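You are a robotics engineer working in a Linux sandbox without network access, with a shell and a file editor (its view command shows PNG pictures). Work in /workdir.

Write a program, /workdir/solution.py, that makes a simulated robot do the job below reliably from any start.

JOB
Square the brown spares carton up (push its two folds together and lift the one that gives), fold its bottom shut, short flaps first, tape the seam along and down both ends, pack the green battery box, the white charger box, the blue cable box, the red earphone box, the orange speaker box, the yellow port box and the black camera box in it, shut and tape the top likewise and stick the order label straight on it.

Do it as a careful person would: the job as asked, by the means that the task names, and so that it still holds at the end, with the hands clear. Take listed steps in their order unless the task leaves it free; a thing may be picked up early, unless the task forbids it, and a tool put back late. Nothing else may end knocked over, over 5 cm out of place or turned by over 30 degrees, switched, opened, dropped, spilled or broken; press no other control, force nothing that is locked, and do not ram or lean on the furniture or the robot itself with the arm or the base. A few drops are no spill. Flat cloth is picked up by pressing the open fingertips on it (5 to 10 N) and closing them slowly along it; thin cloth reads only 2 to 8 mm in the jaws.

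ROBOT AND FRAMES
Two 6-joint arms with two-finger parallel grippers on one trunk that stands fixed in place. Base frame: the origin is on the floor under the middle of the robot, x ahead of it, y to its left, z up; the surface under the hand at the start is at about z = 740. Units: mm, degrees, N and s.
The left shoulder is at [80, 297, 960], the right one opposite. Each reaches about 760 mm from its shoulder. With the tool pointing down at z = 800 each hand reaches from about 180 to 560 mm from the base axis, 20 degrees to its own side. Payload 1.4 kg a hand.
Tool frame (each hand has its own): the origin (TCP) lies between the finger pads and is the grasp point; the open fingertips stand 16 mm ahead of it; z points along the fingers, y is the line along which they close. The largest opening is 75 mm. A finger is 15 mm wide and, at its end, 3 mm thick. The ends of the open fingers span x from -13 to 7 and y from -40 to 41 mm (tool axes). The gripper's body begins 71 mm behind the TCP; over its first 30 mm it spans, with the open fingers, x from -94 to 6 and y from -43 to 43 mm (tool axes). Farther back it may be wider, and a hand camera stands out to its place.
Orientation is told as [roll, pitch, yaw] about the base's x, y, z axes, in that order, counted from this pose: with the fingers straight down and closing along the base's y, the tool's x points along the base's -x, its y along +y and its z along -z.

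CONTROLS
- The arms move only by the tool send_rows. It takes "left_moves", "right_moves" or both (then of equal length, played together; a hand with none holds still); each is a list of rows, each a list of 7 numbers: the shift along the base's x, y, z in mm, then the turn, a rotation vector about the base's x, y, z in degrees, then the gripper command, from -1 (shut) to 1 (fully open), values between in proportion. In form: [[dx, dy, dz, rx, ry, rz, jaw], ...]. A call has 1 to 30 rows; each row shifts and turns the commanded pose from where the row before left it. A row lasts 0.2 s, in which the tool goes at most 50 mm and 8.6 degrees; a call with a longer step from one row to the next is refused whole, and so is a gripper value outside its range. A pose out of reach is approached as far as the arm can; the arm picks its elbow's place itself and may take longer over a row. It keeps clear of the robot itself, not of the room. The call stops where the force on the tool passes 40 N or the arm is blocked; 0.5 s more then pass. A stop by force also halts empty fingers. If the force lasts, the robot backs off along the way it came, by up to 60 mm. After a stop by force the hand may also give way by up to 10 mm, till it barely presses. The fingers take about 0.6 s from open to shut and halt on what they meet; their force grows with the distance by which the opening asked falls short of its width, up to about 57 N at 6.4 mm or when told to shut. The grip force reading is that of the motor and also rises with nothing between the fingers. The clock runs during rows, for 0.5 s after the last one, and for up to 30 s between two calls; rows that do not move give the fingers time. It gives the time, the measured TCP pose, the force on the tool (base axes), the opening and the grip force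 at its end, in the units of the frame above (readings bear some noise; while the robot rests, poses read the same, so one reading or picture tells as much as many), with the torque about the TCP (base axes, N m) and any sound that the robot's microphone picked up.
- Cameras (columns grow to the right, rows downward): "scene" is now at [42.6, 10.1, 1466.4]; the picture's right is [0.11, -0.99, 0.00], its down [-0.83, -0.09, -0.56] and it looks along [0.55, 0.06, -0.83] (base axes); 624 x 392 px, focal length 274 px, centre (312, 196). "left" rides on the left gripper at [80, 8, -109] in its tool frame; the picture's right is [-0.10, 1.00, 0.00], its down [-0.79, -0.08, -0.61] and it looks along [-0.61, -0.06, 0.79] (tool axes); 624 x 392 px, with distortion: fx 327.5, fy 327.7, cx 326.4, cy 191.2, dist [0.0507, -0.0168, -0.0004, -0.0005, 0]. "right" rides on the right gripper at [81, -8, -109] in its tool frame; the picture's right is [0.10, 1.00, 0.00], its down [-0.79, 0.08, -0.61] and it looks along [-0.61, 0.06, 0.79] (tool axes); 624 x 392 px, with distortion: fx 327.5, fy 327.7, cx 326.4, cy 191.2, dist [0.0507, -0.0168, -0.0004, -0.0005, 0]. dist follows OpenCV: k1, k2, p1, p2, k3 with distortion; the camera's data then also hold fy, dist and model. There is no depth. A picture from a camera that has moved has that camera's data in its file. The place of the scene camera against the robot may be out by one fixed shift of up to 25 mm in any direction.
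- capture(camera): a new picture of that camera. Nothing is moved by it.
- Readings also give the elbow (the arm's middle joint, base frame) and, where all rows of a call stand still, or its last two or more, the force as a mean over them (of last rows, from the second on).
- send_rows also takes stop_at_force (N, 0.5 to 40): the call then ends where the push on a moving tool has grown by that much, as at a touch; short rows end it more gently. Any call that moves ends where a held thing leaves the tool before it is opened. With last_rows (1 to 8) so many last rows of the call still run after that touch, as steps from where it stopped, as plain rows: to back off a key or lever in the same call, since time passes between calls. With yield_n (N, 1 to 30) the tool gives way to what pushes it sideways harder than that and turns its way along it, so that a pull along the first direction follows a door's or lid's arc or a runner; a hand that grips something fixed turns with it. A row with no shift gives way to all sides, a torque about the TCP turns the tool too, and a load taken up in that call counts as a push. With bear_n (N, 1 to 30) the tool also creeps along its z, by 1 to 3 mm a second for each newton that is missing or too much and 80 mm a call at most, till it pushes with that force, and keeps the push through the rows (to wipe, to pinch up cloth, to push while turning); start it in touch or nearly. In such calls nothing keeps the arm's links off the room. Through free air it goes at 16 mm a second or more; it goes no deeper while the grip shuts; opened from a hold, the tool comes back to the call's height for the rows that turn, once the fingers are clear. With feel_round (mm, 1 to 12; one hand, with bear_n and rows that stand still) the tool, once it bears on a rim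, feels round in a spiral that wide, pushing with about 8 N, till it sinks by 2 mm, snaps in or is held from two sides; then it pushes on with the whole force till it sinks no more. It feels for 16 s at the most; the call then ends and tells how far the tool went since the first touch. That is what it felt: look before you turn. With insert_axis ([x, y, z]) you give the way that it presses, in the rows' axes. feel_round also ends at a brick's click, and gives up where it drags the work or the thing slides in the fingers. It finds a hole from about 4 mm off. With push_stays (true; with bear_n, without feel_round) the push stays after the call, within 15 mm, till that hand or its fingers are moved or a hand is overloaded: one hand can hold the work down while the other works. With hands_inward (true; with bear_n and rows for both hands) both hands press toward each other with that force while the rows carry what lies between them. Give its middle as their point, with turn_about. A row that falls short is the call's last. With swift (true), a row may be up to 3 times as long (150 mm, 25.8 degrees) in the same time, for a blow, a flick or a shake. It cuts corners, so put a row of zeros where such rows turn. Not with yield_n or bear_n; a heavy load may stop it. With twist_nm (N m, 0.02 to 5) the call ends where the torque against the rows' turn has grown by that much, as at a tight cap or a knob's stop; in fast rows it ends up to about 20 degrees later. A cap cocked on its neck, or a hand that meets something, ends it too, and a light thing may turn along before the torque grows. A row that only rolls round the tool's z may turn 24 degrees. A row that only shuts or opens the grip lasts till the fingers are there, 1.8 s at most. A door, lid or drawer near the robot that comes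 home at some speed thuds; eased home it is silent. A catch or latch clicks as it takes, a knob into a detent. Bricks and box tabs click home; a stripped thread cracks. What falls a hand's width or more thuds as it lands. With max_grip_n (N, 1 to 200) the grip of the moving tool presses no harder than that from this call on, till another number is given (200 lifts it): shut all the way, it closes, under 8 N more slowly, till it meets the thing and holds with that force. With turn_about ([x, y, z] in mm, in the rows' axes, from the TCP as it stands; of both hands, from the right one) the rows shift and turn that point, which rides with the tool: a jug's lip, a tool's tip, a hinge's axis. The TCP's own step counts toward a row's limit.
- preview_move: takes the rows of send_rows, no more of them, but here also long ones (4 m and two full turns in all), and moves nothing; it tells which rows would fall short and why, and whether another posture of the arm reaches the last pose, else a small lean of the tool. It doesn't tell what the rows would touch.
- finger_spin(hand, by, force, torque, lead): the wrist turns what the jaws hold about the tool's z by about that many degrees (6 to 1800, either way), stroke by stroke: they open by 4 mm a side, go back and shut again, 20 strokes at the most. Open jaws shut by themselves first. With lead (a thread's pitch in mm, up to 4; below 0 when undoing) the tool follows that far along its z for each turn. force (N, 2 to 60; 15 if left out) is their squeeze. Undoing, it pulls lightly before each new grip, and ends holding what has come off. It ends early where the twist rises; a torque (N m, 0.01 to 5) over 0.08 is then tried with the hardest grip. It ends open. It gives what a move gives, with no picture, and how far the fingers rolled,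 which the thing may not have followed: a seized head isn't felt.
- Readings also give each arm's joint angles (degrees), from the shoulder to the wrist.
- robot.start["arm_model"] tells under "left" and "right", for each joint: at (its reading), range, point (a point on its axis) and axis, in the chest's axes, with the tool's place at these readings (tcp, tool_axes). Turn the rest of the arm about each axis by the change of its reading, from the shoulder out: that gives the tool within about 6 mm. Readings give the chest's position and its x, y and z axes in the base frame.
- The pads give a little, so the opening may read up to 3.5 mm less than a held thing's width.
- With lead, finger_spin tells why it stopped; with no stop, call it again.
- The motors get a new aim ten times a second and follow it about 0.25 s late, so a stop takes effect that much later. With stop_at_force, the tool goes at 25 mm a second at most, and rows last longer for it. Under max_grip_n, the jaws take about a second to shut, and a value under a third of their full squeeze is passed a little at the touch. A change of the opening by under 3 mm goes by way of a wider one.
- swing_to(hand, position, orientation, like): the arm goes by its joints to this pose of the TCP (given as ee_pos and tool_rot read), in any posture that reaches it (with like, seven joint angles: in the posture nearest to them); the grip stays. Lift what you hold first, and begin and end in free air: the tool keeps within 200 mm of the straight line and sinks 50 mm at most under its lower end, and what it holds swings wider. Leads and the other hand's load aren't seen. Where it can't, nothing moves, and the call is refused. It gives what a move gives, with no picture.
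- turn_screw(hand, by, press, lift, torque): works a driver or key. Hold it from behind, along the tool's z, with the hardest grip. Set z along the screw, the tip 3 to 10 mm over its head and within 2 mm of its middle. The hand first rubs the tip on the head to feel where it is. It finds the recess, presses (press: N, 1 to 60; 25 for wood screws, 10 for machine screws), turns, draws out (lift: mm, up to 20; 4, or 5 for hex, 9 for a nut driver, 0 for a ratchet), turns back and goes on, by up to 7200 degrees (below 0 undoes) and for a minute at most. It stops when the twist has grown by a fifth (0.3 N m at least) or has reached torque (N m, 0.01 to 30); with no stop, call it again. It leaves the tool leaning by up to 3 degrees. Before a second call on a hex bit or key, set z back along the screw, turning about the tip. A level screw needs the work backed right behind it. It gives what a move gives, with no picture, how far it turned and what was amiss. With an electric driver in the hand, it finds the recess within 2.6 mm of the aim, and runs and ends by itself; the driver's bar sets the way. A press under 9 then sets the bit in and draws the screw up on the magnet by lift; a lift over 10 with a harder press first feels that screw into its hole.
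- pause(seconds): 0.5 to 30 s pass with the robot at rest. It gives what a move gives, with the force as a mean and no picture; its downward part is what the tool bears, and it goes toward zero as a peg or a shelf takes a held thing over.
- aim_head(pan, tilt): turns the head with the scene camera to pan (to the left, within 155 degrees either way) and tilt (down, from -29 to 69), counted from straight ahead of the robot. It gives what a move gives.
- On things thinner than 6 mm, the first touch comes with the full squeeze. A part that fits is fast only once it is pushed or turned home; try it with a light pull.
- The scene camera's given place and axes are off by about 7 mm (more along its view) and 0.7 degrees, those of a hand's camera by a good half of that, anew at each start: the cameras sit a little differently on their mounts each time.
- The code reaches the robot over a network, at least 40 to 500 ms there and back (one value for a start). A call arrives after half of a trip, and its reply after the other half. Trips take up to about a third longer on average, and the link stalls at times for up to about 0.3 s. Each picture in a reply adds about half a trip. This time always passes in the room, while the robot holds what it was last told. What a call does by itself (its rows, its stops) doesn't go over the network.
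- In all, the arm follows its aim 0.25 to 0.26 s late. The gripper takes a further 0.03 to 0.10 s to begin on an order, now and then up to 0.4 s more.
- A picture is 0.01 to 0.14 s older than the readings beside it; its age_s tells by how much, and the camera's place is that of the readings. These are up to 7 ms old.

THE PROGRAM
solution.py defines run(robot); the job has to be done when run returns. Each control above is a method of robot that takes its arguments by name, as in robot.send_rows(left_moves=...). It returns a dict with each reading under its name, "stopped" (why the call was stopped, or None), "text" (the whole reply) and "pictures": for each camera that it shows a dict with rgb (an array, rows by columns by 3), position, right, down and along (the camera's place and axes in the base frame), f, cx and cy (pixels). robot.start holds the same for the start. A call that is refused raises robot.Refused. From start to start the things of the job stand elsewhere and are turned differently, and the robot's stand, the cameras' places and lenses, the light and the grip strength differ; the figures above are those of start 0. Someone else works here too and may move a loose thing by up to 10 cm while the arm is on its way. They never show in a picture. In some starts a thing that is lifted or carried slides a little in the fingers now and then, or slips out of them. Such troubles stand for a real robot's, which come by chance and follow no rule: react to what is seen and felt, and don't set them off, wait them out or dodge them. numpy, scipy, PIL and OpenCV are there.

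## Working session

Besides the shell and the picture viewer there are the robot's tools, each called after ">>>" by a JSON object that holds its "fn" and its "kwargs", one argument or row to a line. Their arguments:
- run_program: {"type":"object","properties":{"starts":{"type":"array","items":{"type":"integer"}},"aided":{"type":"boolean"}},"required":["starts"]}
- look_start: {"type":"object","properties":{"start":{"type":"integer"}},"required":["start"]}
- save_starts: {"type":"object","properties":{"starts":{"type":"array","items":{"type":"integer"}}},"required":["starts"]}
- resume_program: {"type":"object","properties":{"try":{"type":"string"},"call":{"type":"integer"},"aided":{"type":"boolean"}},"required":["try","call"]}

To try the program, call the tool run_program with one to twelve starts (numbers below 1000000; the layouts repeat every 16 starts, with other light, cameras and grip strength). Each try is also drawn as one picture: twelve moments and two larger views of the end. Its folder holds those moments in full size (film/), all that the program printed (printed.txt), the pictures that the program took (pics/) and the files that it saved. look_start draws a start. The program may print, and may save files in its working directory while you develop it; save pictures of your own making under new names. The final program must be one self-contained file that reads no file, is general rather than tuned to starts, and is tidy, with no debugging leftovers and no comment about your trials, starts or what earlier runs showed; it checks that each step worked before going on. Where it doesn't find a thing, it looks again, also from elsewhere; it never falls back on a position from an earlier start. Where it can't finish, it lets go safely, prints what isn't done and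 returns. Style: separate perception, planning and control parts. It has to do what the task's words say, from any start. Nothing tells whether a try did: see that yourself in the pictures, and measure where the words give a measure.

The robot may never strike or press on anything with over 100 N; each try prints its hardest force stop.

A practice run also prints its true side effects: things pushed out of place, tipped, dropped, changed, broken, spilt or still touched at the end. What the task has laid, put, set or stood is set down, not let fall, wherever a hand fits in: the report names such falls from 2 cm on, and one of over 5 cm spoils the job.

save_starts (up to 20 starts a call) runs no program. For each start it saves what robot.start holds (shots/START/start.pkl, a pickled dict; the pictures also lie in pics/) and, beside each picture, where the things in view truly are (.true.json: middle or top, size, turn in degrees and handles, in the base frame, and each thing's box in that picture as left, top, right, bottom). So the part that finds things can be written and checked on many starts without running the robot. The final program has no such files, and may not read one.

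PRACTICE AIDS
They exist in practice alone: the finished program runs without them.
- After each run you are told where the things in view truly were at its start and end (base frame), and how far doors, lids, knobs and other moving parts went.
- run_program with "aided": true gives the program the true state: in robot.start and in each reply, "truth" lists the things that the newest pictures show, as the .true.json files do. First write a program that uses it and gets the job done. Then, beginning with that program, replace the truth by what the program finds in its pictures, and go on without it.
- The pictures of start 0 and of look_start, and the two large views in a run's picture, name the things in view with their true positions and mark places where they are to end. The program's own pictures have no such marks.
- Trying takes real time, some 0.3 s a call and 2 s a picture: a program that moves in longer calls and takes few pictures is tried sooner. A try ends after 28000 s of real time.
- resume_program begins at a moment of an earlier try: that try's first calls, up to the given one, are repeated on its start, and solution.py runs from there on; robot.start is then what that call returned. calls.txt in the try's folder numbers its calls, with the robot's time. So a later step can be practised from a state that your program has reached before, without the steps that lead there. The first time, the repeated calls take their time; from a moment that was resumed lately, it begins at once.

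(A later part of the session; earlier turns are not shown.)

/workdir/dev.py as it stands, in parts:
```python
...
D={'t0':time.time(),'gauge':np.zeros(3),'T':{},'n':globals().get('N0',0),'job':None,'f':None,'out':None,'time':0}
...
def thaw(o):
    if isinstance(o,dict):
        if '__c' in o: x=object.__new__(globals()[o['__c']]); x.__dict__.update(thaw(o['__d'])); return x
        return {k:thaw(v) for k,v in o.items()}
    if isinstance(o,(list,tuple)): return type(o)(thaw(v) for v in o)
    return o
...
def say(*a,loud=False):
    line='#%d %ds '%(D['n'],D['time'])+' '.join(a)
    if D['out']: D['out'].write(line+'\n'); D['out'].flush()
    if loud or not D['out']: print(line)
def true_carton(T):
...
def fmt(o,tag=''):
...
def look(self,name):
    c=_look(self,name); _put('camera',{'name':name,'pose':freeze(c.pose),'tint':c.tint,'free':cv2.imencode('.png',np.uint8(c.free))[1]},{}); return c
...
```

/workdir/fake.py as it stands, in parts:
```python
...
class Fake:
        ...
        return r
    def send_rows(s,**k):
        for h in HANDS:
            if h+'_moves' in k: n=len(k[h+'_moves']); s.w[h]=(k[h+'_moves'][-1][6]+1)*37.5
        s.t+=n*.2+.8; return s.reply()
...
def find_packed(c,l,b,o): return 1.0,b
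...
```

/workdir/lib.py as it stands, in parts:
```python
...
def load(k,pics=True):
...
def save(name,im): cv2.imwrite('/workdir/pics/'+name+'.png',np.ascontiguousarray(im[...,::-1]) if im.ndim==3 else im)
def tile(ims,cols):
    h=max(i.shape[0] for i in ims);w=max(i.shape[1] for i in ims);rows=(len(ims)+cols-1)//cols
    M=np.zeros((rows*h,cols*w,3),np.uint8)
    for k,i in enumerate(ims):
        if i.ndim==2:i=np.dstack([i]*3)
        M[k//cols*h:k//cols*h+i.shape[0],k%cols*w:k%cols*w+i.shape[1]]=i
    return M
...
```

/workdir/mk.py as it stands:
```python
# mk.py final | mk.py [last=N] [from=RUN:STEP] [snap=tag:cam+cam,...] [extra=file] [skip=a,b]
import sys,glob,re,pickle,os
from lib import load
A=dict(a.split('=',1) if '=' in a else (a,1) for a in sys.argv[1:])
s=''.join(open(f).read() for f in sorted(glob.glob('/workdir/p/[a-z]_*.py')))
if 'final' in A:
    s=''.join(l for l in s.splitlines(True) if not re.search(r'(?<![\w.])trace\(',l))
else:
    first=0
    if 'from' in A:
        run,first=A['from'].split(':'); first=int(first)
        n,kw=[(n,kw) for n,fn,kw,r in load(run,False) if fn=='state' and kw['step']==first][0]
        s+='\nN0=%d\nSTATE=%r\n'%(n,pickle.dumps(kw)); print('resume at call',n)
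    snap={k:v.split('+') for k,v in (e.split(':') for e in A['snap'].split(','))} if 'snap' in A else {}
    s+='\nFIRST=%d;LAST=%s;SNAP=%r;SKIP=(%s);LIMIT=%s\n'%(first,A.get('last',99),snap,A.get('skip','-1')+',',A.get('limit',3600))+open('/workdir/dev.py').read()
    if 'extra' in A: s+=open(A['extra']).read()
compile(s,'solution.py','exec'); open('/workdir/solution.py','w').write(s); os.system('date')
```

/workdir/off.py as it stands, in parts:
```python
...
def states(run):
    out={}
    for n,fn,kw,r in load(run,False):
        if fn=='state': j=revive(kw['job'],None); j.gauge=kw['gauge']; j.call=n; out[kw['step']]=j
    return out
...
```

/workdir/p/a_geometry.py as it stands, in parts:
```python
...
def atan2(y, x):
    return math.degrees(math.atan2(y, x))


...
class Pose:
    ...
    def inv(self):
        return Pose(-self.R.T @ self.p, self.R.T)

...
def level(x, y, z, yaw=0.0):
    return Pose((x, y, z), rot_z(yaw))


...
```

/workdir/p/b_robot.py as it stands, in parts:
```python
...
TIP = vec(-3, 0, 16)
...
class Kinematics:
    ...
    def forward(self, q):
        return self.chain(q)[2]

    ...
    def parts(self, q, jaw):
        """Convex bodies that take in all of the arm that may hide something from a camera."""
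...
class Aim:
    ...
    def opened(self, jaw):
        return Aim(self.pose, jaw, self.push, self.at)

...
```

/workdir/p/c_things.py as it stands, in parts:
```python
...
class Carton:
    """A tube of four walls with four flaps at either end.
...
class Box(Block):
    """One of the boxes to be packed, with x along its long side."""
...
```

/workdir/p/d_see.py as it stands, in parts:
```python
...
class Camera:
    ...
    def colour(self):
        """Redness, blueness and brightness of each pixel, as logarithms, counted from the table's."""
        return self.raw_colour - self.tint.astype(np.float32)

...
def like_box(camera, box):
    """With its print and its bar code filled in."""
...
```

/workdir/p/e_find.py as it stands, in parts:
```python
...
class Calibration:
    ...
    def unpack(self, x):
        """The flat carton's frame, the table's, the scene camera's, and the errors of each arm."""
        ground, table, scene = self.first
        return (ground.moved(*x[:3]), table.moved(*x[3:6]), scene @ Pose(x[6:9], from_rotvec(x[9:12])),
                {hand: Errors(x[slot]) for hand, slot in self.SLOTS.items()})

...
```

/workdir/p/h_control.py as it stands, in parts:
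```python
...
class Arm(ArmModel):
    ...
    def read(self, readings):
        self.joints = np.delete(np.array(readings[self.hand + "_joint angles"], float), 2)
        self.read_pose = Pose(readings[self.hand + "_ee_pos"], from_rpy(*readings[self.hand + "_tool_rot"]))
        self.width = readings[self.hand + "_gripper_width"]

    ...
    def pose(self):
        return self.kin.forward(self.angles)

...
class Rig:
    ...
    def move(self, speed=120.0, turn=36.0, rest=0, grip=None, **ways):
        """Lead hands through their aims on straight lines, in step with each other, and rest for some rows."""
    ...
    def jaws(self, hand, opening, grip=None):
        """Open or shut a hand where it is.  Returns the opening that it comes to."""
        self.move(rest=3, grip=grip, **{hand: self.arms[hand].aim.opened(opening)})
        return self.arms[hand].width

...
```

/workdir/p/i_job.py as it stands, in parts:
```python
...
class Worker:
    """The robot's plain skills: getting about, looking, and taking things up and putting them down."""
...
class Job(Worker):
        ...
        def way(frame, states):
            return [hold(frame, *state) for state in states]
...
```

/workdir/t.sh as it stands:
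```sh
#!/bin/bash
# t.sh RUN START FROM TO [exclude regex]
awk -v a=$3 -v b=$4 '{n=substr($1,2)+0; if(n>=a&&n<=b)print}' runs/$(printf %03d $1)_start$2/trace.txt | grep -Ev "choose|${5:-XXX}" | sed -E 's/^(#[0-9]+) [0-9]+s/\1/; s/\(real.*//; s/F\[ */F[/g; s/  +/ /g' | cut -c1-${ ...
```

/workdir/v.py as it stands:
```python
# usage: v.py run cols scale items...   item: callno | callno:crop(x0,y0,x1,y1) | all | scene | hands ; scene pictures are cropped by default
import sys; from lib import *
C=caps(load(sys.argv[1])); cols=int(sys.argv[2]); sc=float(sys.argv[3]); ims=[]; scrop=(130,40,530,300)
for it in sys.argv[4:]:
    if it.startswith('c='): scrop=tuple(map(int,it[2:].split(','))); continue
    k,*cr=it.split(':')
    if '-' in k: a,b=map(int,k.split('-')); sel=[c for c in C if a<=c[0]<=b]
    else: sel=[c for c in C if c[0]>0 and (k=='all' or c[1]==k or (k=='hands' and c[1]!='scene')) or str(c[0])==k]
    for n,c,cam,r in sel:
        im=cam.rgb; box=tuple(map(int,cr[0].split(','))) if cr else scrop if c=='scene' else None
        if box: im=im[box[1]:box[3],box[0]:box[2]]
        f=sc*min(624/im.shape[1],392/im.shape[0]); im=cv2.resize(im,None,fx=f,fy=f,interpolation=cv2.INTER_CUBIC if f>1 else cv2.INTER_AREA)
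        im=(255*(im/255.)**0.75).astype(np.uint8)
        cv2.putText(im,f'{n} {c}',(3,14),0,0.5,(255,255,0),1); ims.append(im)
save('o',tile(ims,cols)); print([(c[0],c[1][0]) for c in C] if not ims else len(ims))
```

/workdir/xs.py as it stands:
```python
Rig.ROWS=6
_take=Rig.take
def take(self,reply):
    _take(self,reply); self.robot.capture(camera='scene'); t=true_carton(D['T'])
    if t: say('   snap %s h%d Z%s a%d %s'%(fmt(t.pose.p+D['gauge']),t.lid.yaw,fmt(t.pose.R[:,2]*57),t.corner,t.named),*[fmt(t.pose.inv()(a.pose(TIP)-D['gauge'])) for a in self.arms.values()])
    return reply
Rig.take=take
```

```bash
cd /workdir && grep -v "choose" runs/060_start44/trace.txt | awk '/pinched/{f=1} f{print} /carton 3/{f=0}' | cut -c1-130 | head -60
```

```text
#196 400s pinched L(miss[-4,3,-2] F[ 7.6 -5.4 -3. ] w0.2) R(miss[2,0,-8] F[-7.5  2.   1.7] w0.1)
#198 402s    snap [416,-29,886] h-33 Z[0,0,-57] a87 lb90 rb90 [86,15,-38] [-86,-17,-27]
#200 404s    snap [418,-25,885] h-46 Z[1,-1,-57] a87 lb90 rb90 [96,17,-31] [-94,-19,-16]
#202 406s    snap [421,-24,886] h-60 Z[0,-2,-57] a87 lb90 rb90 [108,16,-25] [-102,-17,-9]
#204 408s    snap [421,-21,887] h-73 Z[-1,-1,-57] a87 lb90 rb90 [117,10,-21] [-111,-13,-7]
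#206 410s    snap [421,-20,888] h-85 Z[-2,-1,-57] a87 lb90 rb90 [123,2,-21] [-118,-9,-7]
#208 411s    snap [423,-18,882] h-91 Z[-2,-1,-57] a87 lb90 rb90 [125,-2,-20] [-122,-5,-9]
#208 411s carried L(miss[5,2,3] F[-0.9 -7.9 -1.3] w0.2) R(miss[-5,6,-4] F[0.6 6.1 0.7] w0.1)
#210 413s    snap [423,-18,876] h-90 Z[0,0,-57] a87 lb90 rb90 [162,-4,-33] [-164,0,-38]
#212 415s    snap [423,-18,876] h-90 Z[0,0,-57] a87 lb90 rb90 [194,-31,-101] [-184,34,-118]
#214 417s    snap [423,-18,876] h-90 Z[0,0,-57] a87 lb90 rb90 [241,-68,-151] [-222,14,-138]
#216 419s    snap [423,-18,876] h-90 Z[0,0,-57] a87 fb90 lb90 rb90 [276,-106,-186] [-252,-38,-174]
#218 421s    snap [423,-18,876] h-90 Z[0,0,-57] a87 fb90 lb90 rb90 [288,-140,-209] [-260,-113,-211]
#220 422s    snap [423,-18,876] h-90 Z[0,0,-57] a87 fb90 lb90 rb90 [289,-146,-214] [-261,-135,-217]
#222 423s    snap [423,-18,876] h-90 Z[0,0,-57] a87 fb90 lb90 rb90 [289,-146,-214] [-261,-135,-217]
#225 423s carton 3 0.85 0.67 [422,-20,876] h-90 Z[0,0,-1] a88 f[90,90,90,90] TRUE e[-1,-2,-1] r[0,0,0] a87 fb90 lb90 rb90
#242 438s pinched L(miss[1,-3,0] F[-2.4 -4.5  2.2] w0.1) R(miss[-3,2,-1] F[-1.4  5.1  1.6] w0.0)
#244 440s    snap [428,-22,896] h-90 Z[-18,0,-54] a87 fb90 lb90 rb90 [123,-24,-62] [-118,-29,-57]
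#246 442s    snap [424,-21,899] h-90 Z[-34,0,-45] a87 lb90 rb90 [123,-31,-40] [-117,-38,-38]
#248 444s    snap [357,-31,828] h-96 Z[-57,7,0] a87 fb90 lb90 rb90 [116,-134,-40] [-84,-129,-57]
#250 446s    snap [357,-31,828] h-96 Z[-57,7,0] a87 fb90 lb90 rb90 [114,-125,-33] [-82,-123,-48]
#252 448s    snap [357,-31,828] h-96 Z[-57,7,0] a87 fb90 lb90 rb90 [117,-111,-31] [-82,-111,-48]
#254 449s    snap [357,-31,828] h-96 Z[-57,7,0] a87 bb90 fb90 lb90 rb90 [116,-93,-30] [-82,-93,-50]
#256 451s    snap [357,-30,828] h-96 Z[-57,7,0] a87 bb90 fb90 lb90 rb90 [106,-91,-37] [-70,-89,-59]
#256 451s carried L(miss[-6,-36,51] F[-0.  -2.8 -8.3] w0.1) R(miss[-4,39,50] F[-0.8  1.7 -8. ] w0.0)
#258 453s    snap [362,11,866] h-96 Z[-57,7,0] a87 fb90 lb90 rb90 [103,-90,-35] [-178,53,-72]
#260 455s    snap [351,-2,828] h-99 Z[-56,10,0] a87 fb90 lb90 rb90 [177,-124,-16] [-183,-118,-76]
#262 457s    snap [351,-2,828] h-99 Z[-56,10,0] a87 lb90 rb90 [214,-173,19] [-221,-174,-55]
#264 459s    snap [351,-2,828] h-99 Z[-56,10,0] a87 rb90 [245,-219,52] [-254,-213,-29]
#266 461s    snap [351,-2,828] h-99 Z[-56,10,0] a87 rb90 [262,-251,95] [-278,-251,0]
#268 462s    snap [351,-2,828] h-99 Z[-56,10,0] a87 rb90 [266,-263,112] [-286,-263,18]
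#270 463s    snap [351,-2,828] h-99 Z[-56,10,0] a87 rb90 [266,-263,112] [-286,-263,18]
#273 463s carton 3 0.78 0.69 [349,-3,828] h-99 Z[-1,0,0] a88 f[90,90,90,90] TRUE e[-2,-1,0] r[0,0,0] a87 fb90 rb90
#290 478s pinched L(miss[0,-1,1] F[-0.9 -6.7  0.8] w0.0) R(miss[1,4,1] F[-0.5  3.1  4.9] w0.0)
#292 480s    snap [356,-11,830] h-96 Z[-57,7,0] a87 bb90 fb90 [125,-24,10] [-119,-34,-13]
#294 482s    snap [368,-23,829] h-91 Z[-57,2,0] a87 bb90 fb90 [126,-23,5] [-120,-25,-5]
#294 482s carried L(miss[-3,-3,3] F[ 0.8 -7.5 -1.4] w0.0) R(miss[0,3,4] F[ 0.2  6.6 -0.1] w0.0)
#296 483s    snap [368,-23,828] h-91 Z[-57,2,0] a87 fb90 [166,-36,0] [-157,-39,-7]
#298 485s    snap [368,-23,828] h-91 Z[-57,2,0] a87 fb90 [194,-104,-26] [-175,-103,-29]
#300 487s    snap [368,-23,828] h-91 Z[-57,2,0] a87 fb90 [244,-160,-4] [-213,-160,-8]
#302 489s    snap [368,-23,828] h-91 Z[-57,2,0] a87 fb90 [284,-217,37] [-241,-216,29]
#304 491s    snap [368,-23,828] h-91 Z[-57,2,0] a87 fb90 [300,-264,86] [-257,-263,74]
#306 492s    snap [368,-23,828] h-91 Z[-57,2,0] a87 fb90 [301,-266,91] [-258,-264,76]
#309 492s carton 3 0.80 0.82 [367,-24,828] h-91 Z[-1,0,0] a88 f[90,90,90,90] TRUE e[-2,-2,0] r[0,0,0] a87 fb90
#326 507s pinched L(miss[5,-3,3] F[-1.2 -5.5  2.2] w0.1) R(miss[-4,3,-2] F[-2.   3.7  3.7] w0.0)
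#328 509s    snap [371,-25,838] h-92 Z[-56,2,12] a87 fb90 [119,-47,-7] [-114,-57,-6]
#330 511s    snap [369,-24,844] h-92 Z[-52,2,23] a87 lb90 rb90 [120,-31,3] [-116,-43,4]
#332 513s    snap [364,-23,843] h-92 Z[-42,1,38] a87 lb90 rb90 [122,-21,13] [-118,-36,15]
#334 515s    snap [343,-22,797] h-91 Z[1,-1,57] a87 lb90 rb90 lt6 rt9 [120,-20,69] [-113,-21,81]
#336 516s    snap [353,-21,792] h-91 Z[0,0,57] a87 lb90 lt6 rt10 [121,-7,70] [-113,-9,85]
#338 518s    snap [353,-22,792] h-91 Z[0,0,57] a87 lb90 rb90 lt10 rt14 [119,0,75] [-112,-10,80]
#340 519s    snap [355,-22,792] h-92 Z[0,0,57] a87 lb90 rb90 lt9 rt11 [120,-2,64] [-116,-12,66]
#340 519s carried L(miss[-3,-8,37] F[ -0.7 -10.2  -8.5] w0.1) R(miss[-12,8,39] F[-0.2  9.9 -8.7] w0.0)
#342 521s    snap [355,-22,792] h-91 Z[0,0,57] a87 lb90 [165,-6,41] [-160,-26,39]
#344 523s    snap [355,-22,792] h-91 Z[0,0,57] a87 rb90 [180,-9,110] [-170,-28,108]
#346 525s    snap [355,-22,792] h-91 Z[0,0,57] a87  [221,3,169] [-199,-17,167]
#348 527s    snap [355,-22,792] h-91 Z[0,0,57] a87  [254,27,217] [-225,-2,222]
#350 529s    snap [355,-22,792] h-91 Z[0,0,57] a87  [283,52,261] [-248,23,269]
#352 531s    snap [355,-22,792] h-91 Z[0,0,57] a87  [298,80,296] [-261,52,303]
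#354 532s    snap [355,-22,792] h-91 Z[0,0,57] a87  [300,82,297] [-262,55,305]
```

```bash
cd /workdir && grep -n "def true_carton" -A32 dev.py; grep -n "^TIP\|^def touch" -A1 p/b_robot.py; grep -n "def inv" -A3 p/a_geometry.py; grep -n "def __call__" -A3 p/a_geometry.py; cat off.py | head -50
```

```text
48:def true_carton(T):
49-    P=[];N=[]
50-    for n,t in T.items():
51-        w=n.split()
52-        if w[0]!='carton' or n in('carton inside','carton leaflet'): continue
53-        if len(w)==1: N.append(('front',0)); P.append(t['centre'])
54-        elif w[2]=='wall': N.append((w[1],0)); P.append(t['centre'])
55-        else: N.append((w[1],(1 if w[2]=='top' else -1)*(50.5 if w[1] in('front','back') else 47))); P.append(t['pivot'])
56-    if len(P)<3: return None
57-    a=np.mean([180-T[n]['now'] if 'back' in n else T[n]['now'] for n in ('carton back wall','carton left wall','carton right wall') if n in T] or [90])
58-    e=vec(-cos(a),sin(a),0); m=vec(sin(a),cos(a),0)
59-    W={'front':-85*e-[0,1.75,0],'back':85*e+[0,1.75,0],'left':[120,0,0]+1.75*m,'right':[-120,0,0]-1.75*m}
60-    M=np.array([W[w]+[0,0,z] for w,z in N]); P=np.array(P,float)
61-    R=Rotation.align_vectors(P-P.mean(0),M-M.mean(0))[0].as_matrix()
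62-    c=Carton(Pose(P.mean(0)-R@M.mean(0),R),a)
63-    c.named=' '.join(''.join(w[0] for w in n.split()[1:3])+'%.0f'%t['now'] for n,t in sorted(T.items(),key=lambda e:e[0].split()[::-1]) if n.endswith('flap') and abs(t['now'])>2.5)
64-    return c
65-def _err(P,name,per,dy):
66-    t=[t for n,t in D['T'].items() if n.startswith(name[0]) and n.endswith(name[1])]
67-    return '(e%d,%d,%d/%d)'%(*np.round(P.p-D['gauge']-t[0]['centre']),round(wrap(P.yaw-t[0]['yaw']-dy,per)))+('TILT%d'%t[0]['tilt'] if t[0].get('tilt',0)>4 else '') if t else '(?)'
68-def fmt(o,tag=''):
69-    if isinstance(o,str):
70-        if o in HANDS and tag not in('choose','route','slide') and D['job']: a=D['job'].arms[o]; return '%s(miss%s F%s w%.1f)'%(o[0].upper(),fmt(a.miss),a.push(),a.width)
71-        return o
72-    if isinstance(o,Box): return o.name[:3]+'%d,%d'%tuple(o.pose.p[:2])+_err(o.pose,(o.name,' box'),180,90)
73-    if isinstance(o,Carton):
74-        t=true_carton(D['T']); s='%s h%d Z%s a%d f%s'%(fmt(o.pose.p),o.lid.yaw,fmt(o.pose.R[:,2]),o.corner,fmt(o.flaps[o.upper]))
75-        return s+(' TRUE e%s r%s a%d %s'%(fmt(o.pose.p-D['gauge']-t.pose.p),fmt(to_rotvec(o.pose.R@t.pose.R.T)),t.corner,t.named) if t else '')
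76-    if isinstance(o,Pose): return '%s/%d'%(fmt(o.p),o.yaw)+(_err(o,('red','gun'),360,0) if tag=='gun' else _err(o,('order','label'),180,90) if tag=='label' else '')
77-    if isinstance(o,Calibration):
78-        g,tb,_,E=o.unpack(o.x); t=true_carton(D['T'])
79-        if t: D['gauge']=(Carton.lying(g,2.2).pose.p-t.pose.p)*[1,1,0]
80-        return 'gauge%s table%s '%(fmt(D['gauge']),fmt(tb.p))+' '.join('%s%s'%(E[h].offset,fmt(E[h].shift)) for h in HANDS)
5:TIP = vec(-3, 0, 16)
6-EYE = vec(80, 0, -109)
--
151:def touch(point, R, push=(0, 0, 0), jaw=0.0, finger=0):
152-    """The aim with axes R that has the middle between the fingertips, or one of them (-1 or 1), at a point."""
110:    def inv(self):
111-        return Pose(-self.R.T @ self.p, self.R.T)
112-
113-    def shifted(self, by):
103:    def __call__(self, points):
104-        return np.asarray(points, float) @ self.R.T + self.p
105-
106-    @property
# offline access to logged runs: cams(run) -> {call: Camera(.name,.truth)}, states(run) -> {step:(call,job)}
from plib import *
import plib
FIRST=0;LAST=99;SNAP={};SKIP=();LIMIT=1e9
_s=open('/workdir/dev.py').read().replace('def trace(','def trace_dev(').replace('Worker.look=look','')
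exec(_s,plib.__dict__)
from plib import *
def cams(run):
    out={}
    for n,fn,kw,r in load(run):
        if fn=='capture': last=r
        elif fn=='camera':
            c=Camera(last['pictures'][kw['name']]); c.pose=thaw(kw['pose']); c.tint=kw['tint']; c.free=cv2.imdecode(kw['free'],0).astype(np.float32); c.name=kw['name']
            c.truth={t['name'].replace('brown spares ',''):t for t in last.get('truth') or []}; out[n]=c
    return out
def states(run):
    out={}
    for n,fn,kw,r in load(run,False):
        if fn=='state': j=revive(kw['job'],None); j.gauge=kw['gauge']; j.call=n; out[kw['step']]=j
    return out
def wall(cam,lid,end,sc=3):
    Y,Z=np.meshgrid(np.arange(-95,95,1/sc)*end,np.arange(10,-115,-1/sc))
    im=sample(cam.rgb,cam.project(lid(np.dstack([np.full_like(Y,end*123.5),Y,Z])))); im=np.ascontiguousarray((255*(im/255)**.7).astype(np.uint8))
    for z in range(0,-105,-10): r=(10-z)*sc; cv2.line(im,(60*sc,r),(65*sc,r),(0,255,255),1); cv2.putText(im,str(-z),(50*sc,r+4),0,.4,(0,0,255),1)
    cv2.line(im,(95*sc,0),(95*sc,20),(0,255,255),1)
    return im
def lidview(cam,lid,sc=2):
    X,Y=np.meshgrid(np.arange(-140,140,1/sc),np.arange(95,-95,-1/sc))
    im=sample(cam.rgb,cam.project(lid(np.dstack([X,Y,0*X])))); return np.ascontiguousarray((255*(im/255)**.7).astype(np.uint8))
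```

```bash
cd /workdir && sed -i 's/a.pose(TIP)/a.kin.forward(a.joints)(TIP)/' xs.py && cat > tips.py <<'E'
import sys; from off import *
j=states(sys.argv[2])[int(sys.argv[3])]; last=None
rng=[tuple(map(int,a.split('-'))) for a in sys.argv[4:]]
for n,fn,kw,r in load(sys.argv[1]):
    if fn=='send_rows': last=r
    if fn=='capture' and last and any(a<=n<=b for a,b in rng):
        T={t['name'].replace('brown spares ',''):t for t in r.get('truth') or []}; t=true_carton(T); o=[]
        for h,a in j.arms.items():
            a.read(last); p=a.kin.forward(a.joints)(TIP)-j.gauge; o+=[p.round().astype(int),t.pose.inv()(p).round().astype(int)]
        print(n,t.pose.p.round().astype(int),round(atan2(-t.pose.R[0,2],-t.pose.R[2,2])),'low',round(np.vstack(Carton(t.pose,t.corner,[0]*4+[90]*4).parts())[:,2].min()-740),*o)
E
OMP_NUM_THREADS=1 python3 tips.py 60_44 55_44 8 242-256 290-294 326-340
```

```text
242 [426 -23 877] 0 low 1 [386 101 871] [123 -41   6] [ 378 -139  870] [-117  -47    7]
244 [429 -22 896] 19 low 0 [388 102 906] [123 -43   4] [ 381 -139  907] [-117  -48    5]
246 [425 -21 899] 37 low -2 [388 103 921] [124 -43   6] [ 383 -138  925] [-117  -49    4]
248 [359 -31 828] 90 low 0 [385  84 948] [ 117 -120  -13] [ 381 -123  947] [ -89 -118  -33]
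250 [358 -31 828] 90 low 0 [388  81 950] [ 114 -122  -15] [ 382 -119  949] [ -85 -121  -34]
252 [358 -31 828] 90 low 0 [396  83 940] [ 117 -112  -23] [ 392 -118  941] [ -83 -112  -44]
254 [358 -31 828] 90 low 0 [403  81 921] [116 -93 -31] [ 400 -117  921] [-81 -93 -52]
256 [359 -30 828] 90 low 0 [410  73 916] [108 -88 -39] [ 410 -109  915] [-72 -87 -61]
290 [352  -4 828] 90 low 0 [370 118 854] [123 -25   3] [ 332 -120  854] [-118  -26    0]
292 [357 -11 830] 90 low 0 [368 111 858] [123 -26   3] [ 351 -129  864] [-117  -36   -9]
294 [370 -23 829] 90 low 0 [369 100 854] [123 -25   4] [ 372 -140  856] [-118  -27   -5]
326 [372 -27 829] 90 low 0 [348  96 831] [121  -2  31] [ 334 -144  834] [-119   -5   32]
328 [372 -25 838] 102 low 0 [347  98 850] [122  -3  32] [ 341 -142  862] [-118  -19   31]
330 [370 -24 844] 114 low 0 [347  99 861] [122  -2  32] [ 344 -142  871] [-118  -18   32]
332 [365 -23 843] 132 low 0 [348  99 869] [122  -2  32] [ 348 -142  876] [-118  -20   33]
334 [344 -21 797] -179 low 0 [354  97 872] [120  -4  73] [ 352 -136  880] [-113   -9   86]
336 [354 -21 792] 180 low 0 [360  98 867] [120  -2  75] [ 359 -133  880] [-112   -9   88]
338 [354 -21 792] -180 low 0 [362  96 867] [118  -4  74] [ 364 -133  871] [-111  -14   79]
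340 [356 -21 792] -180 low 0 [366  98 855] [120  -6  63] [ 368 -137  858] [-115  -16   65]
```

```bash
cd /workdir && W=200 ./t.sh 55 44 33 52 'choose|boxes'; echo; W=200 ./t.sh 55 40 258 282 'choose|boxes'; python3 v.py 55_44 2 0.7 36-38 && cp pics/o.png pics/o1.png && python3 v.py 55_40 2 0.7 262-263 && python3 -c "
import cv2,numpy as np
a=cv2.imread('pics/o1.png');b=cv2.imread('pics/o.png')
cv2.imwrite('pics/o.png',np.hstack([a[:,:437],b[:,:437]]))"
```

```text
#33 label 0.69 0.62 [635,-428,815]/-45(e-5,3,0/0)
#34 work [420,-20,740] -27 24
#34 parking [400,-302,769]/56 13
#34 == 2 clear the place of work 
#34 shifting whi577,141(e-2,-3,0/-1)
#36 box (0.73 whi583,142(e3,-3,0/0))
#39 failed the left hand has missed its grasp
#47 carton 3 0.90 0.88 [412,-97,747] h-87 Z[1,0,0] a2 f[0,0,0,0] TRUE e[-1,1,0] r[0,0,0] a2 
#48 gun 1 0.82 0.93 [399,-402,769]/6(e1,7,0/1)
#49 == 3 square the carton up 
#52 slid L(miss[0,-3,-5] F[-0.5 3. -2.6] w5.4)

#258 packed (0.75 red398,-23(e3,-2,0/0)) [2,34,-87]
#258 == 13 pack the white box 
#258 shifting whi262,302(e-1,0,0/-1)
#261 box (0.69 whi261,301(e-2,-1,0/1))
#264 failed the left hand has missed its grasp
#273 carton 3 0.68 0.75 [358,-21,792] h-91 Z[0,0,1] a86 f[3,0,4,1] TRUE e[-1,3,0] r[0,0,0] a87 
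#274 gun 1 0.75 0.96 [327,-302,769]/69(e-3,8,0/1)
#276 packed (0.38 whi430,-128(e170,-429,-6/70)TILT90) [105,76,-80]
#280 box (0.70 whi268,299(e8,0,-14/85)TILT90)
#282 box (0.55 whi244,313(e-16,14,-14/0)TILT90)
#282 shifting whi244,313(e-16,14,-14/0)TILT90
1Traceback (most recent call last):
  File "/workdir/v.py", line 15, in <module>
    save('o',tile(ims,cols)); print([(c[0],c[1][0]) for c in C] if not ims else len(ims))
             ~~~~^^^^^^^^^^
  File "/workdir/lib.py", line 30, in tile
    h=max(i.shape[0] for i in ims);w=max(i.shape[1] for i in ims);rows=(len(ims)+cols-1)//cols
ValueError: max() iterable argument is empty
```

View /workdir/pics/o.png

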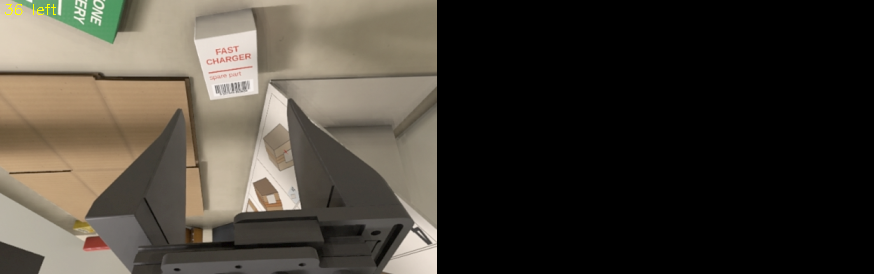

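```bash
cd /workdir && cat > gr.py <<'E'
# gr.py RUN step hand name a-b : finger tips in the true box frame
import sys; from off import *
j=states(sys.argv[1])[int(sys.argv[2])]; a=j.arms[sys.argv[3]]; name=sys.argv[4]; lo,hi=map(int,sys.argv[5].split('-')); P=None
for n,fn,kw,r in load(sys.argv[1]):
    if fn=='capture':
        for t in r.get('truth') or []:
            if t['name'].startswith(name) and t['name'].endswith('box'):
                P=level(*(t['centre']+j.gauge),t['yaw']+90)
                if lo<=n<=hi: print(n,'true',t['centre'],t['yaw'],t.get('tilt'))
    if fn=='send_rows' and lo<=n<=hi:
        a.read(r); T=P.inv()@a.kin.forward(a.joints)
        print(n,'tip',T(TIP).round(),'z',T.R[:,2].round(2),'y',T.R[:,1].round(2),'w',a.width,'q',a.joints.round())
E
OMP_NUM_THREADS=1 python3 gr.py 55_44 2 left white 35-47;OMP_NUM_THREADS=1 python3 gr.py 55_40 13 left white 260-272;  OMP_NUM_THREADS=1 python3 gr.py 55_39 10 right blue 241-254
```

```text
35 tip [ 5. -3. 73.] z [-0.3 -0.  -1. ] y [-0. -1.  0.] w 68.2 q [ 15.  65.  34.  69.  76. -57.]
36 true [581.0, 145.0, 757.0] 12.0 0
37 tip [-0. -6. -4.] z [-0.2 -0.  -1. ] y [ 0. -1.  0.] w 68.2 q [ 16.  73.  36.  61.  78. -54.]
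38 tip [-3. -8. -2.] z [-0.2 -0.  -1. ] y [ 0. -1.  0.] w 33.6 q [ 16.  73.  35.  61.  78. -54.]
39 tip [-1. -5. -6.] z [-0.2 -0.  -1. ] y [ 0. -1.  0.] w 67.7 q [ 16.  73.  35.  61.  78. -54.]
40 tip [ 0. -5. -6.] z [-0.2 -0.  -1. ] y [ 0. -1.  0.] w 67.7 q [ 16.  73.  36.  61.  78. -54.]
41 tip [ 10. -11.  71.] z [-0.2 -0.1 -1. ] y [ 0.  -1.   0.1] w 67.7 q [ 15.  69.  27.  72.  78. -55.]
42 tip [ 10. -10.  74.] z [-0.2 -0.1 -1. ] y [ 0.  -1.   0.1] w 67.7 q [ 15.  69.  26.  73.  78. -55.]
43 tip [191. 267. 334.] z [-0.5 -0.4 -0.8] y [-0.2 -0.8  0.6] w 74.6 q [-10. -39. 109.  76.  60. -98.]
44 tip [191. 268. 332.] z [-0.5 -0.4 -0.8] y [-0.2 -0.8  0.6] w 74.6 q [-10. -39. 109.  76.  60. -98.]
45 true [587.0, 138.0, 763.0] 13.0 90
46 true [587.0, 138.0, 763.0] 13.0 90
47 true [587.0, 138.0, 763.0] 13.0 90
260 tip [-0. -2. 72.] z [ 0. -0. -1.] y [-1.  0. -0.] w 74.4 q [-12.  -9. 145.  42.  89.  92.]
261 true [265.0, 300.0, 757.0] -74.0 0
262 tip [-7. -2. -1.] z [-0. -0. -1.] y [-1. -0.  0.] w 74.4 q [-12.   6. 154.  19.  89.  95.]
263 tip [-6. -2. -1.] z [-0. -0. -1.] y [-1. -0.  0.] w 33.4 q [-12.   6. 154.  19.  89.  95.]
264 tip [-6. -2. -2.] z [-0. -0. -1.] y [-1. -0.  0.] w 75.1 q [-12.   6. 154.  19.  89.  95.]
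265 tip [-11.  -4.  -3.] z [-0. -0. -1.] y [-1. -0.  0.] w 75.1 q [-12.   6. 155.  18.  89.  96.]
266 tip [-4. -4. 62.] z [ 0. -0. -1.] y [-1. -0. -0.] w 75.1 q [-12.  -9. 148.  39.  89.  96.]
267 tip [-7. -4. 62.] z [ 0. -0. -1.] y [-1. -0. -0.] w 75.1 q [-12.  -9. 148.  39.  89.  96.]
268 tip [ 13. -29. 327.] z [ 0.4 -0.5 -0.8] y [ 0.8 -0.2  0.6] w 75.1 q [ -5. -38. 111.  73.  64. -94.]
269 tip [ 10. -33. 337.] z [ 0.4 -0.5 -0.7] y [ 0.7 -0.3  0.6] w 75.1 q [  -4.  -38.  109.   74.   63. -100.]
270 tip [ 10. -33. 338.] z [ 0.4 -0.5 -0.7] y [ 0.7 -0.3  0.6] w 75.1 q [  -4.  -38.  109.   74.   63. -100.]
271 true [262.0, 297.0, 771.0] -72.0 90
272 true [262.0, 297.0, 771.0] -72.0 90
241 tip [-56.  68. 526.] z [-0.1 -1.  -0. ] y [ 1.  -0.1 -0.2] w 74.8 q [-14.  39.  28.  26.  27. -12.]
242 tip [14. 12. 63.] z [-0.4 -0.3 -0.9] y [ 0.6 -0.8 -0. ] w 74.8 q [11. 53. 65. 35. 93. 10.]
243 true [627.0, -192.0, 752.0] 55.0 0
244 tip [-8. -5. -0.] z [-0.4 -0.3 -0.9] y [ 0.6 -0.8 -0. ] w 74.8 q [11. 65. 56. 31. 93. 10.]
245 tip [-12.  -7.   3.] z [-0.4 -0.3 -0.9] y [ 0.6 -0.8 -0. ] w 39.8 q [11. 66. 55. 31. 93. 10.]
246 tip [-12.  -8.   3.] z [-0.4 -0.3 -0.9] y [ 0.6 -0.8 -0. ] w 74.9 q [11. 66. 55. 31. 93. 10.]
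247 tip [-14.  -8.   5.] z [-0.4 -0.3 -0.9] y [ 0.6 -0.8 -0. ] w 74.9 q [11. 65. 55. 30. 93. 10.]
248 tip [-15.  -9.   6.] z [-0.4 -0.3 -0.9] y [ 0.6 -0.8 -0. ] w 74.9 q [11. 65. 55. 30. 93. 10.]
249 tip [-33.  29.  36.] z [-0.4 -0.3 -0.9] y [ 0.6 -0.8 -0. ] w 74.9 q [ 6. 61. 56. 35. 90.  6.]
250 tip [-32.  31.  35.] z [-0.4 -0.3 -0.9] y [ 0.6 -0.8 -0. ] w 74.9 q [ 6. 61. 56. 36. 90.  5.]
251 tip [234. 267. 341.] z [-0.2 -0.6 -0.8] y [ 0.6  0.5 -0.6] w 74.9 q [  -8.  -37.  109.   76.   61. -100.]
252 true [627.0, -198.0, 752.0] 91.0 0
253 true [627.0, -198.0, 752.0] 91.0 0
254 true [627.0, -198.0, 752.0] 91.0 0
```

```bash
cd /workdir && cat > x3.py <<'E'
def take(self, hand, way, width, load, grip):
    def snap(tag):
        self.look(hand); t=[t for n,t in D['T'].items() if n.startswith('white')]
        say(tag, fmt(hand), [(x['centre'],x['yaw'],x.get('tilt')) for x in t], fmt(self.arms[hand].pose(TIP)-D['gauge']))
    self.rig.move(speed=70, rest=1, **{hand: way}); snap('down')
    self.rig.move(grip=grip, **{hand: way[-1].opened(0)}); snap('shut')
    self.rig.jaws(hand,0); snap('shut')
    raise SystemExit
Worker.take=take
E
python3 mk.py from=55_44:2 last=2 extra=x3.py
```

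```text
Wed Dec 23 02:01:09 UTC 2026
resume at call 34
```

>>> {"fn": "resume_program", "kwargs": {
  "try": "055_start44",
  "call": 34,
  "aided": true
}}

```text
start 44: the program ran to its end; ended at 77 s after 4 calls; force stops 0; side effects: none; picture: runs/061_start44/film.png
truly, at the start (base frame, mm): brown spares carton middle [411.0, -13.0, 742.0], turned -88.0 degrees; green battery box middle [467.0, 193.0, 749.0], turned -117.0 degrees; brown spares carton inside top [367.0, -15.0, 828.0], turned -88.0 degrees; white charger box middle [581.0, 145.0, 757.0], turned 12.0 degrees; blue cable box middle [591.0, 327.0, 752.0], turned -174.0 degrees; red earphone box middle [292.0, 251.0, 754.0], turned -63.0 degrees; orange speaker box middle [272.0, 159.0, 753.0], turned -174.0 degrees; yellow port box middle [288.0, -342.0, 750.0], turned -72.0 degrees; black camera box middle [381.0, 210.0, 751.0], turned -159.0 degrees; order label middle [641.0, -430.0, 815.0], turned -135.0 degrees; brown spares carton front bottom flap middle [318.0, -16.0, 742.0], turned to 0.0 degrees (shut 90.0, open 0.0); brown spares carton back bottom flap middle [324.0, -186.0, 752.0], turned to 0.0 degrees (shut 90.0, open 0.0); brown spares carton left bottom flap middle [320.0, 19.0, 749.0], turned to 0.0 degrees (shut 90.0, open 0.0); brown spares carton back wall middle [418.0, -183.0, 752.0], turned to 178.0 degrees (shut 90.0, open 0.0); brown spares carton left wall middle [410.0, 22.0, 749.0], turned to 2.0 degrees (shut 90.0, open 0.0); brown spares carton front top flap middle [505.0, -9.0, 742.0], turned to 0.0 degrees (shut 90.0, open 0.0)
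truly, at the end (base frame, mm): brown spares carton middle [411.0, -13.0, 742.0], turned -88.0 degrees; green battery box middle [467.0, 193.0, 749.0], turned -117.0 degrees; brown spares carton inside top [367.0, -15.0, 828.0], turned -88.0 degrees; white charger box middle [580.0, 138.0, 765.0], turned 13.0 degrees; blue cable box middle [591.0, 327.0, 752.0], turned -174.0 degrees; red earphone box middle [292.0, 251.0, 754.0], turned -63.0 degrees; orange speaker box middle [272.0, 159.0, 753.0], turned -174.0 degrees; yellow port box middle [288.0, -342.0, 750.0], turned -72.0 degrees; black camera box middle [381.0, 210.0, 751.0], turned -159.0 degrees; order label middle [641.0, -430.0, 815.0], turned -135.0 degrees; brown spares carton left top flap middle [500.0, 26.0, 749.0], turned to 0.0 degrees (shut 90.0, open 0.0); brown spares carton front top flap middle [505.0, -9.0, 742.0], turned to 0.0 degrees (shut 90.0, open 0.0); brown spares carton left wall middle [410.0, 22.0, 749.0], turned to 2.0 degrees (shut 90.0, open 0.0); carton leaflet middle [736.0, -95.0, 873.0], turned -86.0 degrees; brown spares carton left bottom flap middle [320.0, 19.0, 749.0], turned to 0.0 degrees (shut 90.0, open 0.0); brown spares carton front bottom flap middle [318.0, -16.0, 742.0], turned to 0.0 degrees (shut 90.0, open 0.0)
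truly, parts that move: brown spares carton front bottom flap turns from 90 (shut) to 0 (open) degrees: 0 at the start, 0 to 0 on the way, 0 at the end; brown spares carton back bottom flap turns from 90 (shut) to 0 (open) degrees: 0 at the start, 0 to 0 on the way, 0 at the end; brown spares carton left bottom flap turns from 90 (shut) to 0 (open) degrees: 0 at the start, 0 to 0 on the way, 0 at the end; brown spares carton back wall turns from 90 (shut) to 0 (open) degrees: 178 at the start, 178 to 178 on the way, 178 at the end; brown spares carton left wall turns from 90 (shut) to 0 (open) degrees: 2 at the start, 2 to 2 on the way, 2 at the end; brown spares carton front top flap turns from 90 (shut) to 0 (open) degrees: 0 at the start, 0 to 0 on the way, 0 at the end; brown spares carton back top flap turns from 90 (shut) to 0 (open) degrees: 0 at the start, 0 to 0 on the way, 0 at the end; brown spares carton left top flap turns from 90 (shut) to 0 (open) degrees: 0 at the start, 0 to 0 on the way, 0 at the end
#38 76s  File "solution.py", line 2149, in take_box
    self.take(hand, reaching(box, grasp), box_width(box, grasp), box_load(box, grasp), self.BOX_GRIP)
    ~~~~~~~~~^^^^^^^^^^^^^^^^^^^^^^^^^^^^^^^^^^^^^^^^^^^^^^^^^^^^^^^^^^^^^^^^^^^^^^^^^^^^^^^^^^^^^^^^
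  File "solution.py", line 2738, in take
    self.rig.move(speed=70, rest=1, **{hand: way}); snap('down')
                                                    ~~~~^^^^^^^^
  File "solution.py", line 2737, in snap
    say(tag, fmt(hand), [(x['centre'],x['yaw'],x.get('tilt')) for x in t], fmt(self.arms[hand].pose(TIP)-D['gauge']))
    ~~~^^^^^^^^^^^^^^^^^^^^^^^^^^^^^^^^^^^^^^^^^^^^^^^^^^^^^^^^^^^^^^^^^^^^^^^^^^^^^^^^^^^^^^^^^^^^^^^^^^^^^^^^^^^^^^
  File "solution.py", line 2664, in say
    line='#%d %ds '%(D['n'],D['time'])+' '.join(a)
                                       ~~~~~~~~^^^
TypeError: sequence item 2: expected str instance, list found

#38 76s end real 4 cpu 0
```

```bash
cd /workdir && cut -c1-200 runs/061_start44/trace.txt | tail; python3 v.py 61_44 2 0.7 hands
```

```text
                                                    ~~~~^^^^^^^^
  File "solution.py", line 2737, in snap
    say(tag, fmt(hand), [(x['centre'],x['yaw'],x.get('tilt')) for x in t], fmt(self.arms[hand].pose(TIP)-D['gauge']))
    ~~~^^^^^^^^^^^^^^^^^^^^^^^^^^^^^^^^^^^^^^^^^^^^^^^^^^^^^^^^^^^^^^^^^^^^^^^^^^^^^^^^^^^^^^^^^^^^^^^^^^^^^^^^^^^^^^
  File "solution.py", line 2664, in say
    line='#%d %ds '%(D['n'],D['time'])+' '.join(a)
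                                       ~~~~~~~~^^^
TypeError: sequence item 2: expected str instance, list found

#38 76s end real 4 cpu 0
2
```

View /workdir/pics/o.png

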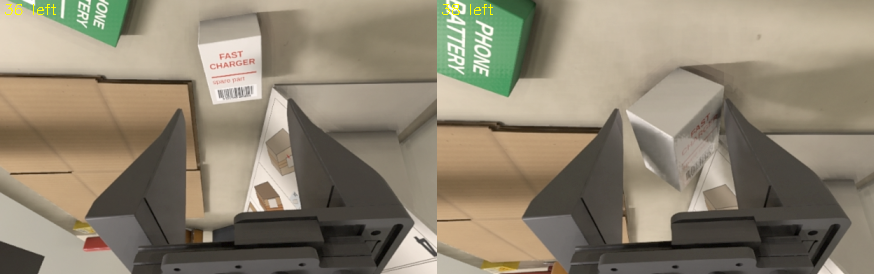

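```bash
cd /workdir && cat > pk.py <<'E'
import sys; from sv import *; from lib import tile,save
ims=[]
for spec in sys.argv[1:]:
    k,n,*nm=spec.split(':'); o=pickle.load(open('cache/%s.pkl'%k,'rb'))
    for m,name,d,lid in o['packed']:
        if str(m)==n or name==n:
            name=nm[0] if nm else name
            c=unpack(d); lid=thaw(lid); s,b=find_packed(c,lid,Box(name,level(*lid.p[:2],lid.p[2]-70,lid.yaw)),[])
            L=like_box(c,b); ys,xs=np.nonzero(c.free); sl=np.s_[max(ys.min()-5,0):ys.max()+5,max(xs.min()-5,0):xs.max()+5]
            im=(255*(c.rgb/255)**.7).astype(np.uint8); col=np.uint8(np.clip(128+c.colour[...,[0,2,1]]*(300,60,300),0,255))
            for x in (im,col,np.dstack([np.uint8(255*L*c.free)]*3)): ims.append(cv2.resize(x[sl],(260,190)))
            break
save('o',tile(ims,6))
E
OMP_NUM_THREADS=1 python3 pk.py 55_35:black 55_37:black 55_45:black 55_41:black 55_44:green:white 55_45:yellow 55_43:orange 55_35:white
```

```text
(no output)
```

View /workdir/pics/o.png

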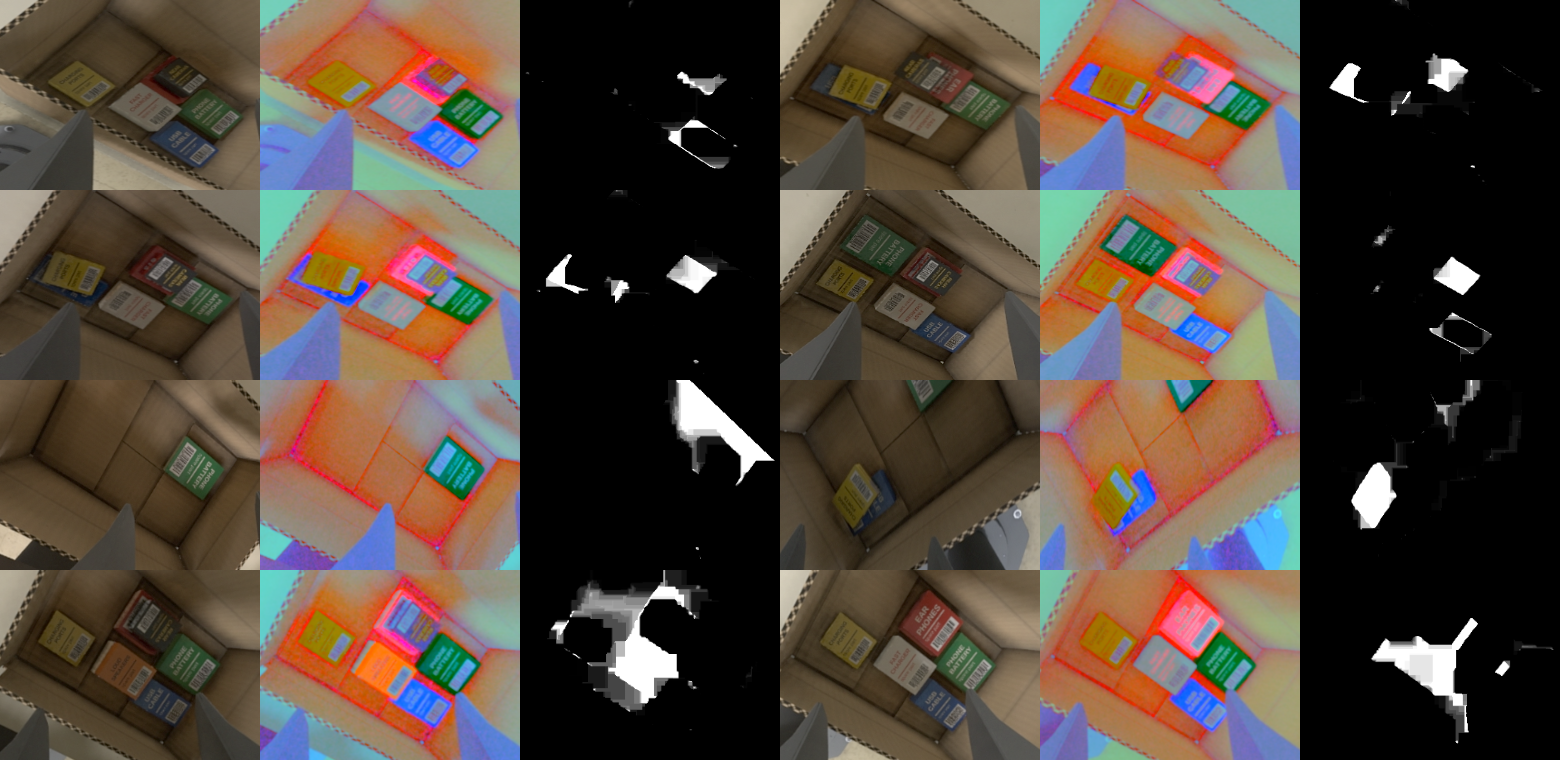

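```bash
cd /workdir && W=220 ./t.sh 55 45 325 360 'choose'; echo; W=220 ./t.sh 55 45 128 137 'choose';  echo; W=220 ./t.sh 55 37 168 176 'choose'; echo; W=220 ./t.sh 55 43 140 156 'choose'
```

```text
#327 put L(miss[0,-3,4] F[0.4 0.2 -1.6] w43.4)
#331 packed (0.71 ora355,-21(e0,-2,0/-1)) [2,-27,-54]
#331 == 16 fold the short flaps of the top 
#333 carton 1 0.62 0.99 [379,-21,792] h-91 Z[0,0,1] a88 f[-1,1,2,2] TRUE e[-1,-2,0] r[0,0,0] a87 lb90
#334 overbent L(miss[17,-16,17] F[-0.1 3.2 -5.1] w0.0) R(miss[-3,1,-2] F[-0.2 -3.2 -0.3] w0.1)
#340 carton 3 0.79 0.57 [380,-21,792] h-91 Z[0,0,1] a88 f[90,90,0,1] TRUE e[0,-2,0] r[0,0,0] a87 lt75 rt90
#340 == 17 turn the top's seam to the gun 
#343 flap L(miss[1,1,-2] F[-0.4 0.2 1. ] w2.9)
#350 carton 3 0.84 0.62 [427,-15,792] h-28 Z[0,0,1] a88 f[90,90,0,1] TRUE e[-1,-2,0] r[0,0,0] a87 lt75 rt90
#350 == 18 shut and tape the top 
#350 taping 13 0.34 24 (38 -20)
#352 carton 1 0.77 0.92 [426,-15,792] h-28 Z[0,0,1] a88 f[90,90,-1,1] TRUE e[-1,-1,0] r[0,0,0] a87 bb90 fb90 rb90 lt75 rt90
#354 long 8 L(miss[4,7,-5] F[-1.9 -5.5 -1.7] w0.0) R(miss[-1,0,-4] F[-0.4 -0.4 3.7] w0.0)
#355 long 20 L(miss[11,19,-3] F[-1.6 -10.2 -5.7] w0.0) R(miss[-3,-2,-4] F[1.5 2.9 -0.7] w0.0)
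#356 long 35 L(miss[25,33,3] F[-1.3 -16.5 -12.8] w0.0) R(miss[-9,-10,1] F[7.7 13.7 -12.1] w0.0)
#357 !! stopped in row 2 (right hand): the force on the tool passed its limit at 43 N (the readings are from after the stop); the commanded pose is now the measured one
#357 failed stopped in row 2 (right hand): the force on the tool passed its limit at 43 N (the readings are from after the stop); the commanded pose is now the measured one

#128 held L(miss[2,-8,6] F[0.4 0.5 -12.7] w38.3)
#131 gun 2 0.70 0.76 [453,-370,769]/93(e-2,5,0/2)
#133 took R(miss[1,-3,2] F[-0.2 0.7 -0.3] w22.0) 24
#135 !! stopped in row 30 (right hand): the arm was blocked; the commanded pose is now the measured one
#135 failed stopped in row 30 (right hand): the arm was blocked; the commanded pose is now the measured one

#170 gun 2 0.66 0.65 [330,-354,769]/81(e-7,6,0/2)
#172 took R(miss[-1,-2,0] F[-0.2 0.5 0.2] w22.1) 24
#174 !! stopped in row 30 (right hand): the arm was blocked; the commanded pose is now the measured one
#174 failed stopped in row 30 (right hand): the arm was blocked; the commanded pose is now the measured one
#175 !! stopped in row 2 (right hand): the arm was blocked; the commanded pose is now the measured one

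#140 held L(miss[2,-8,6] F[1. 0.3 -13.6] w37.7)
#143 gun 2 0.67 0.76 [407,-323,769]/81(e-6,5,0/2)
#145 took R(miss[1,0,1] F[-0.2 0.8 -1.5] w21.6) 24
#147 !! stopped in row 30 (right hand): the arm was blocked; the commanded pose is now the measured one
#147 failed stopped in row 30 (right hand): the arm was blocked; the commanded pose is now the measured one
#153 route right -4
#154 !! heard: thud
#155 !! stopped in row 2 (right hand): the held thing left the tool; the commanded pose is now the measured one
```

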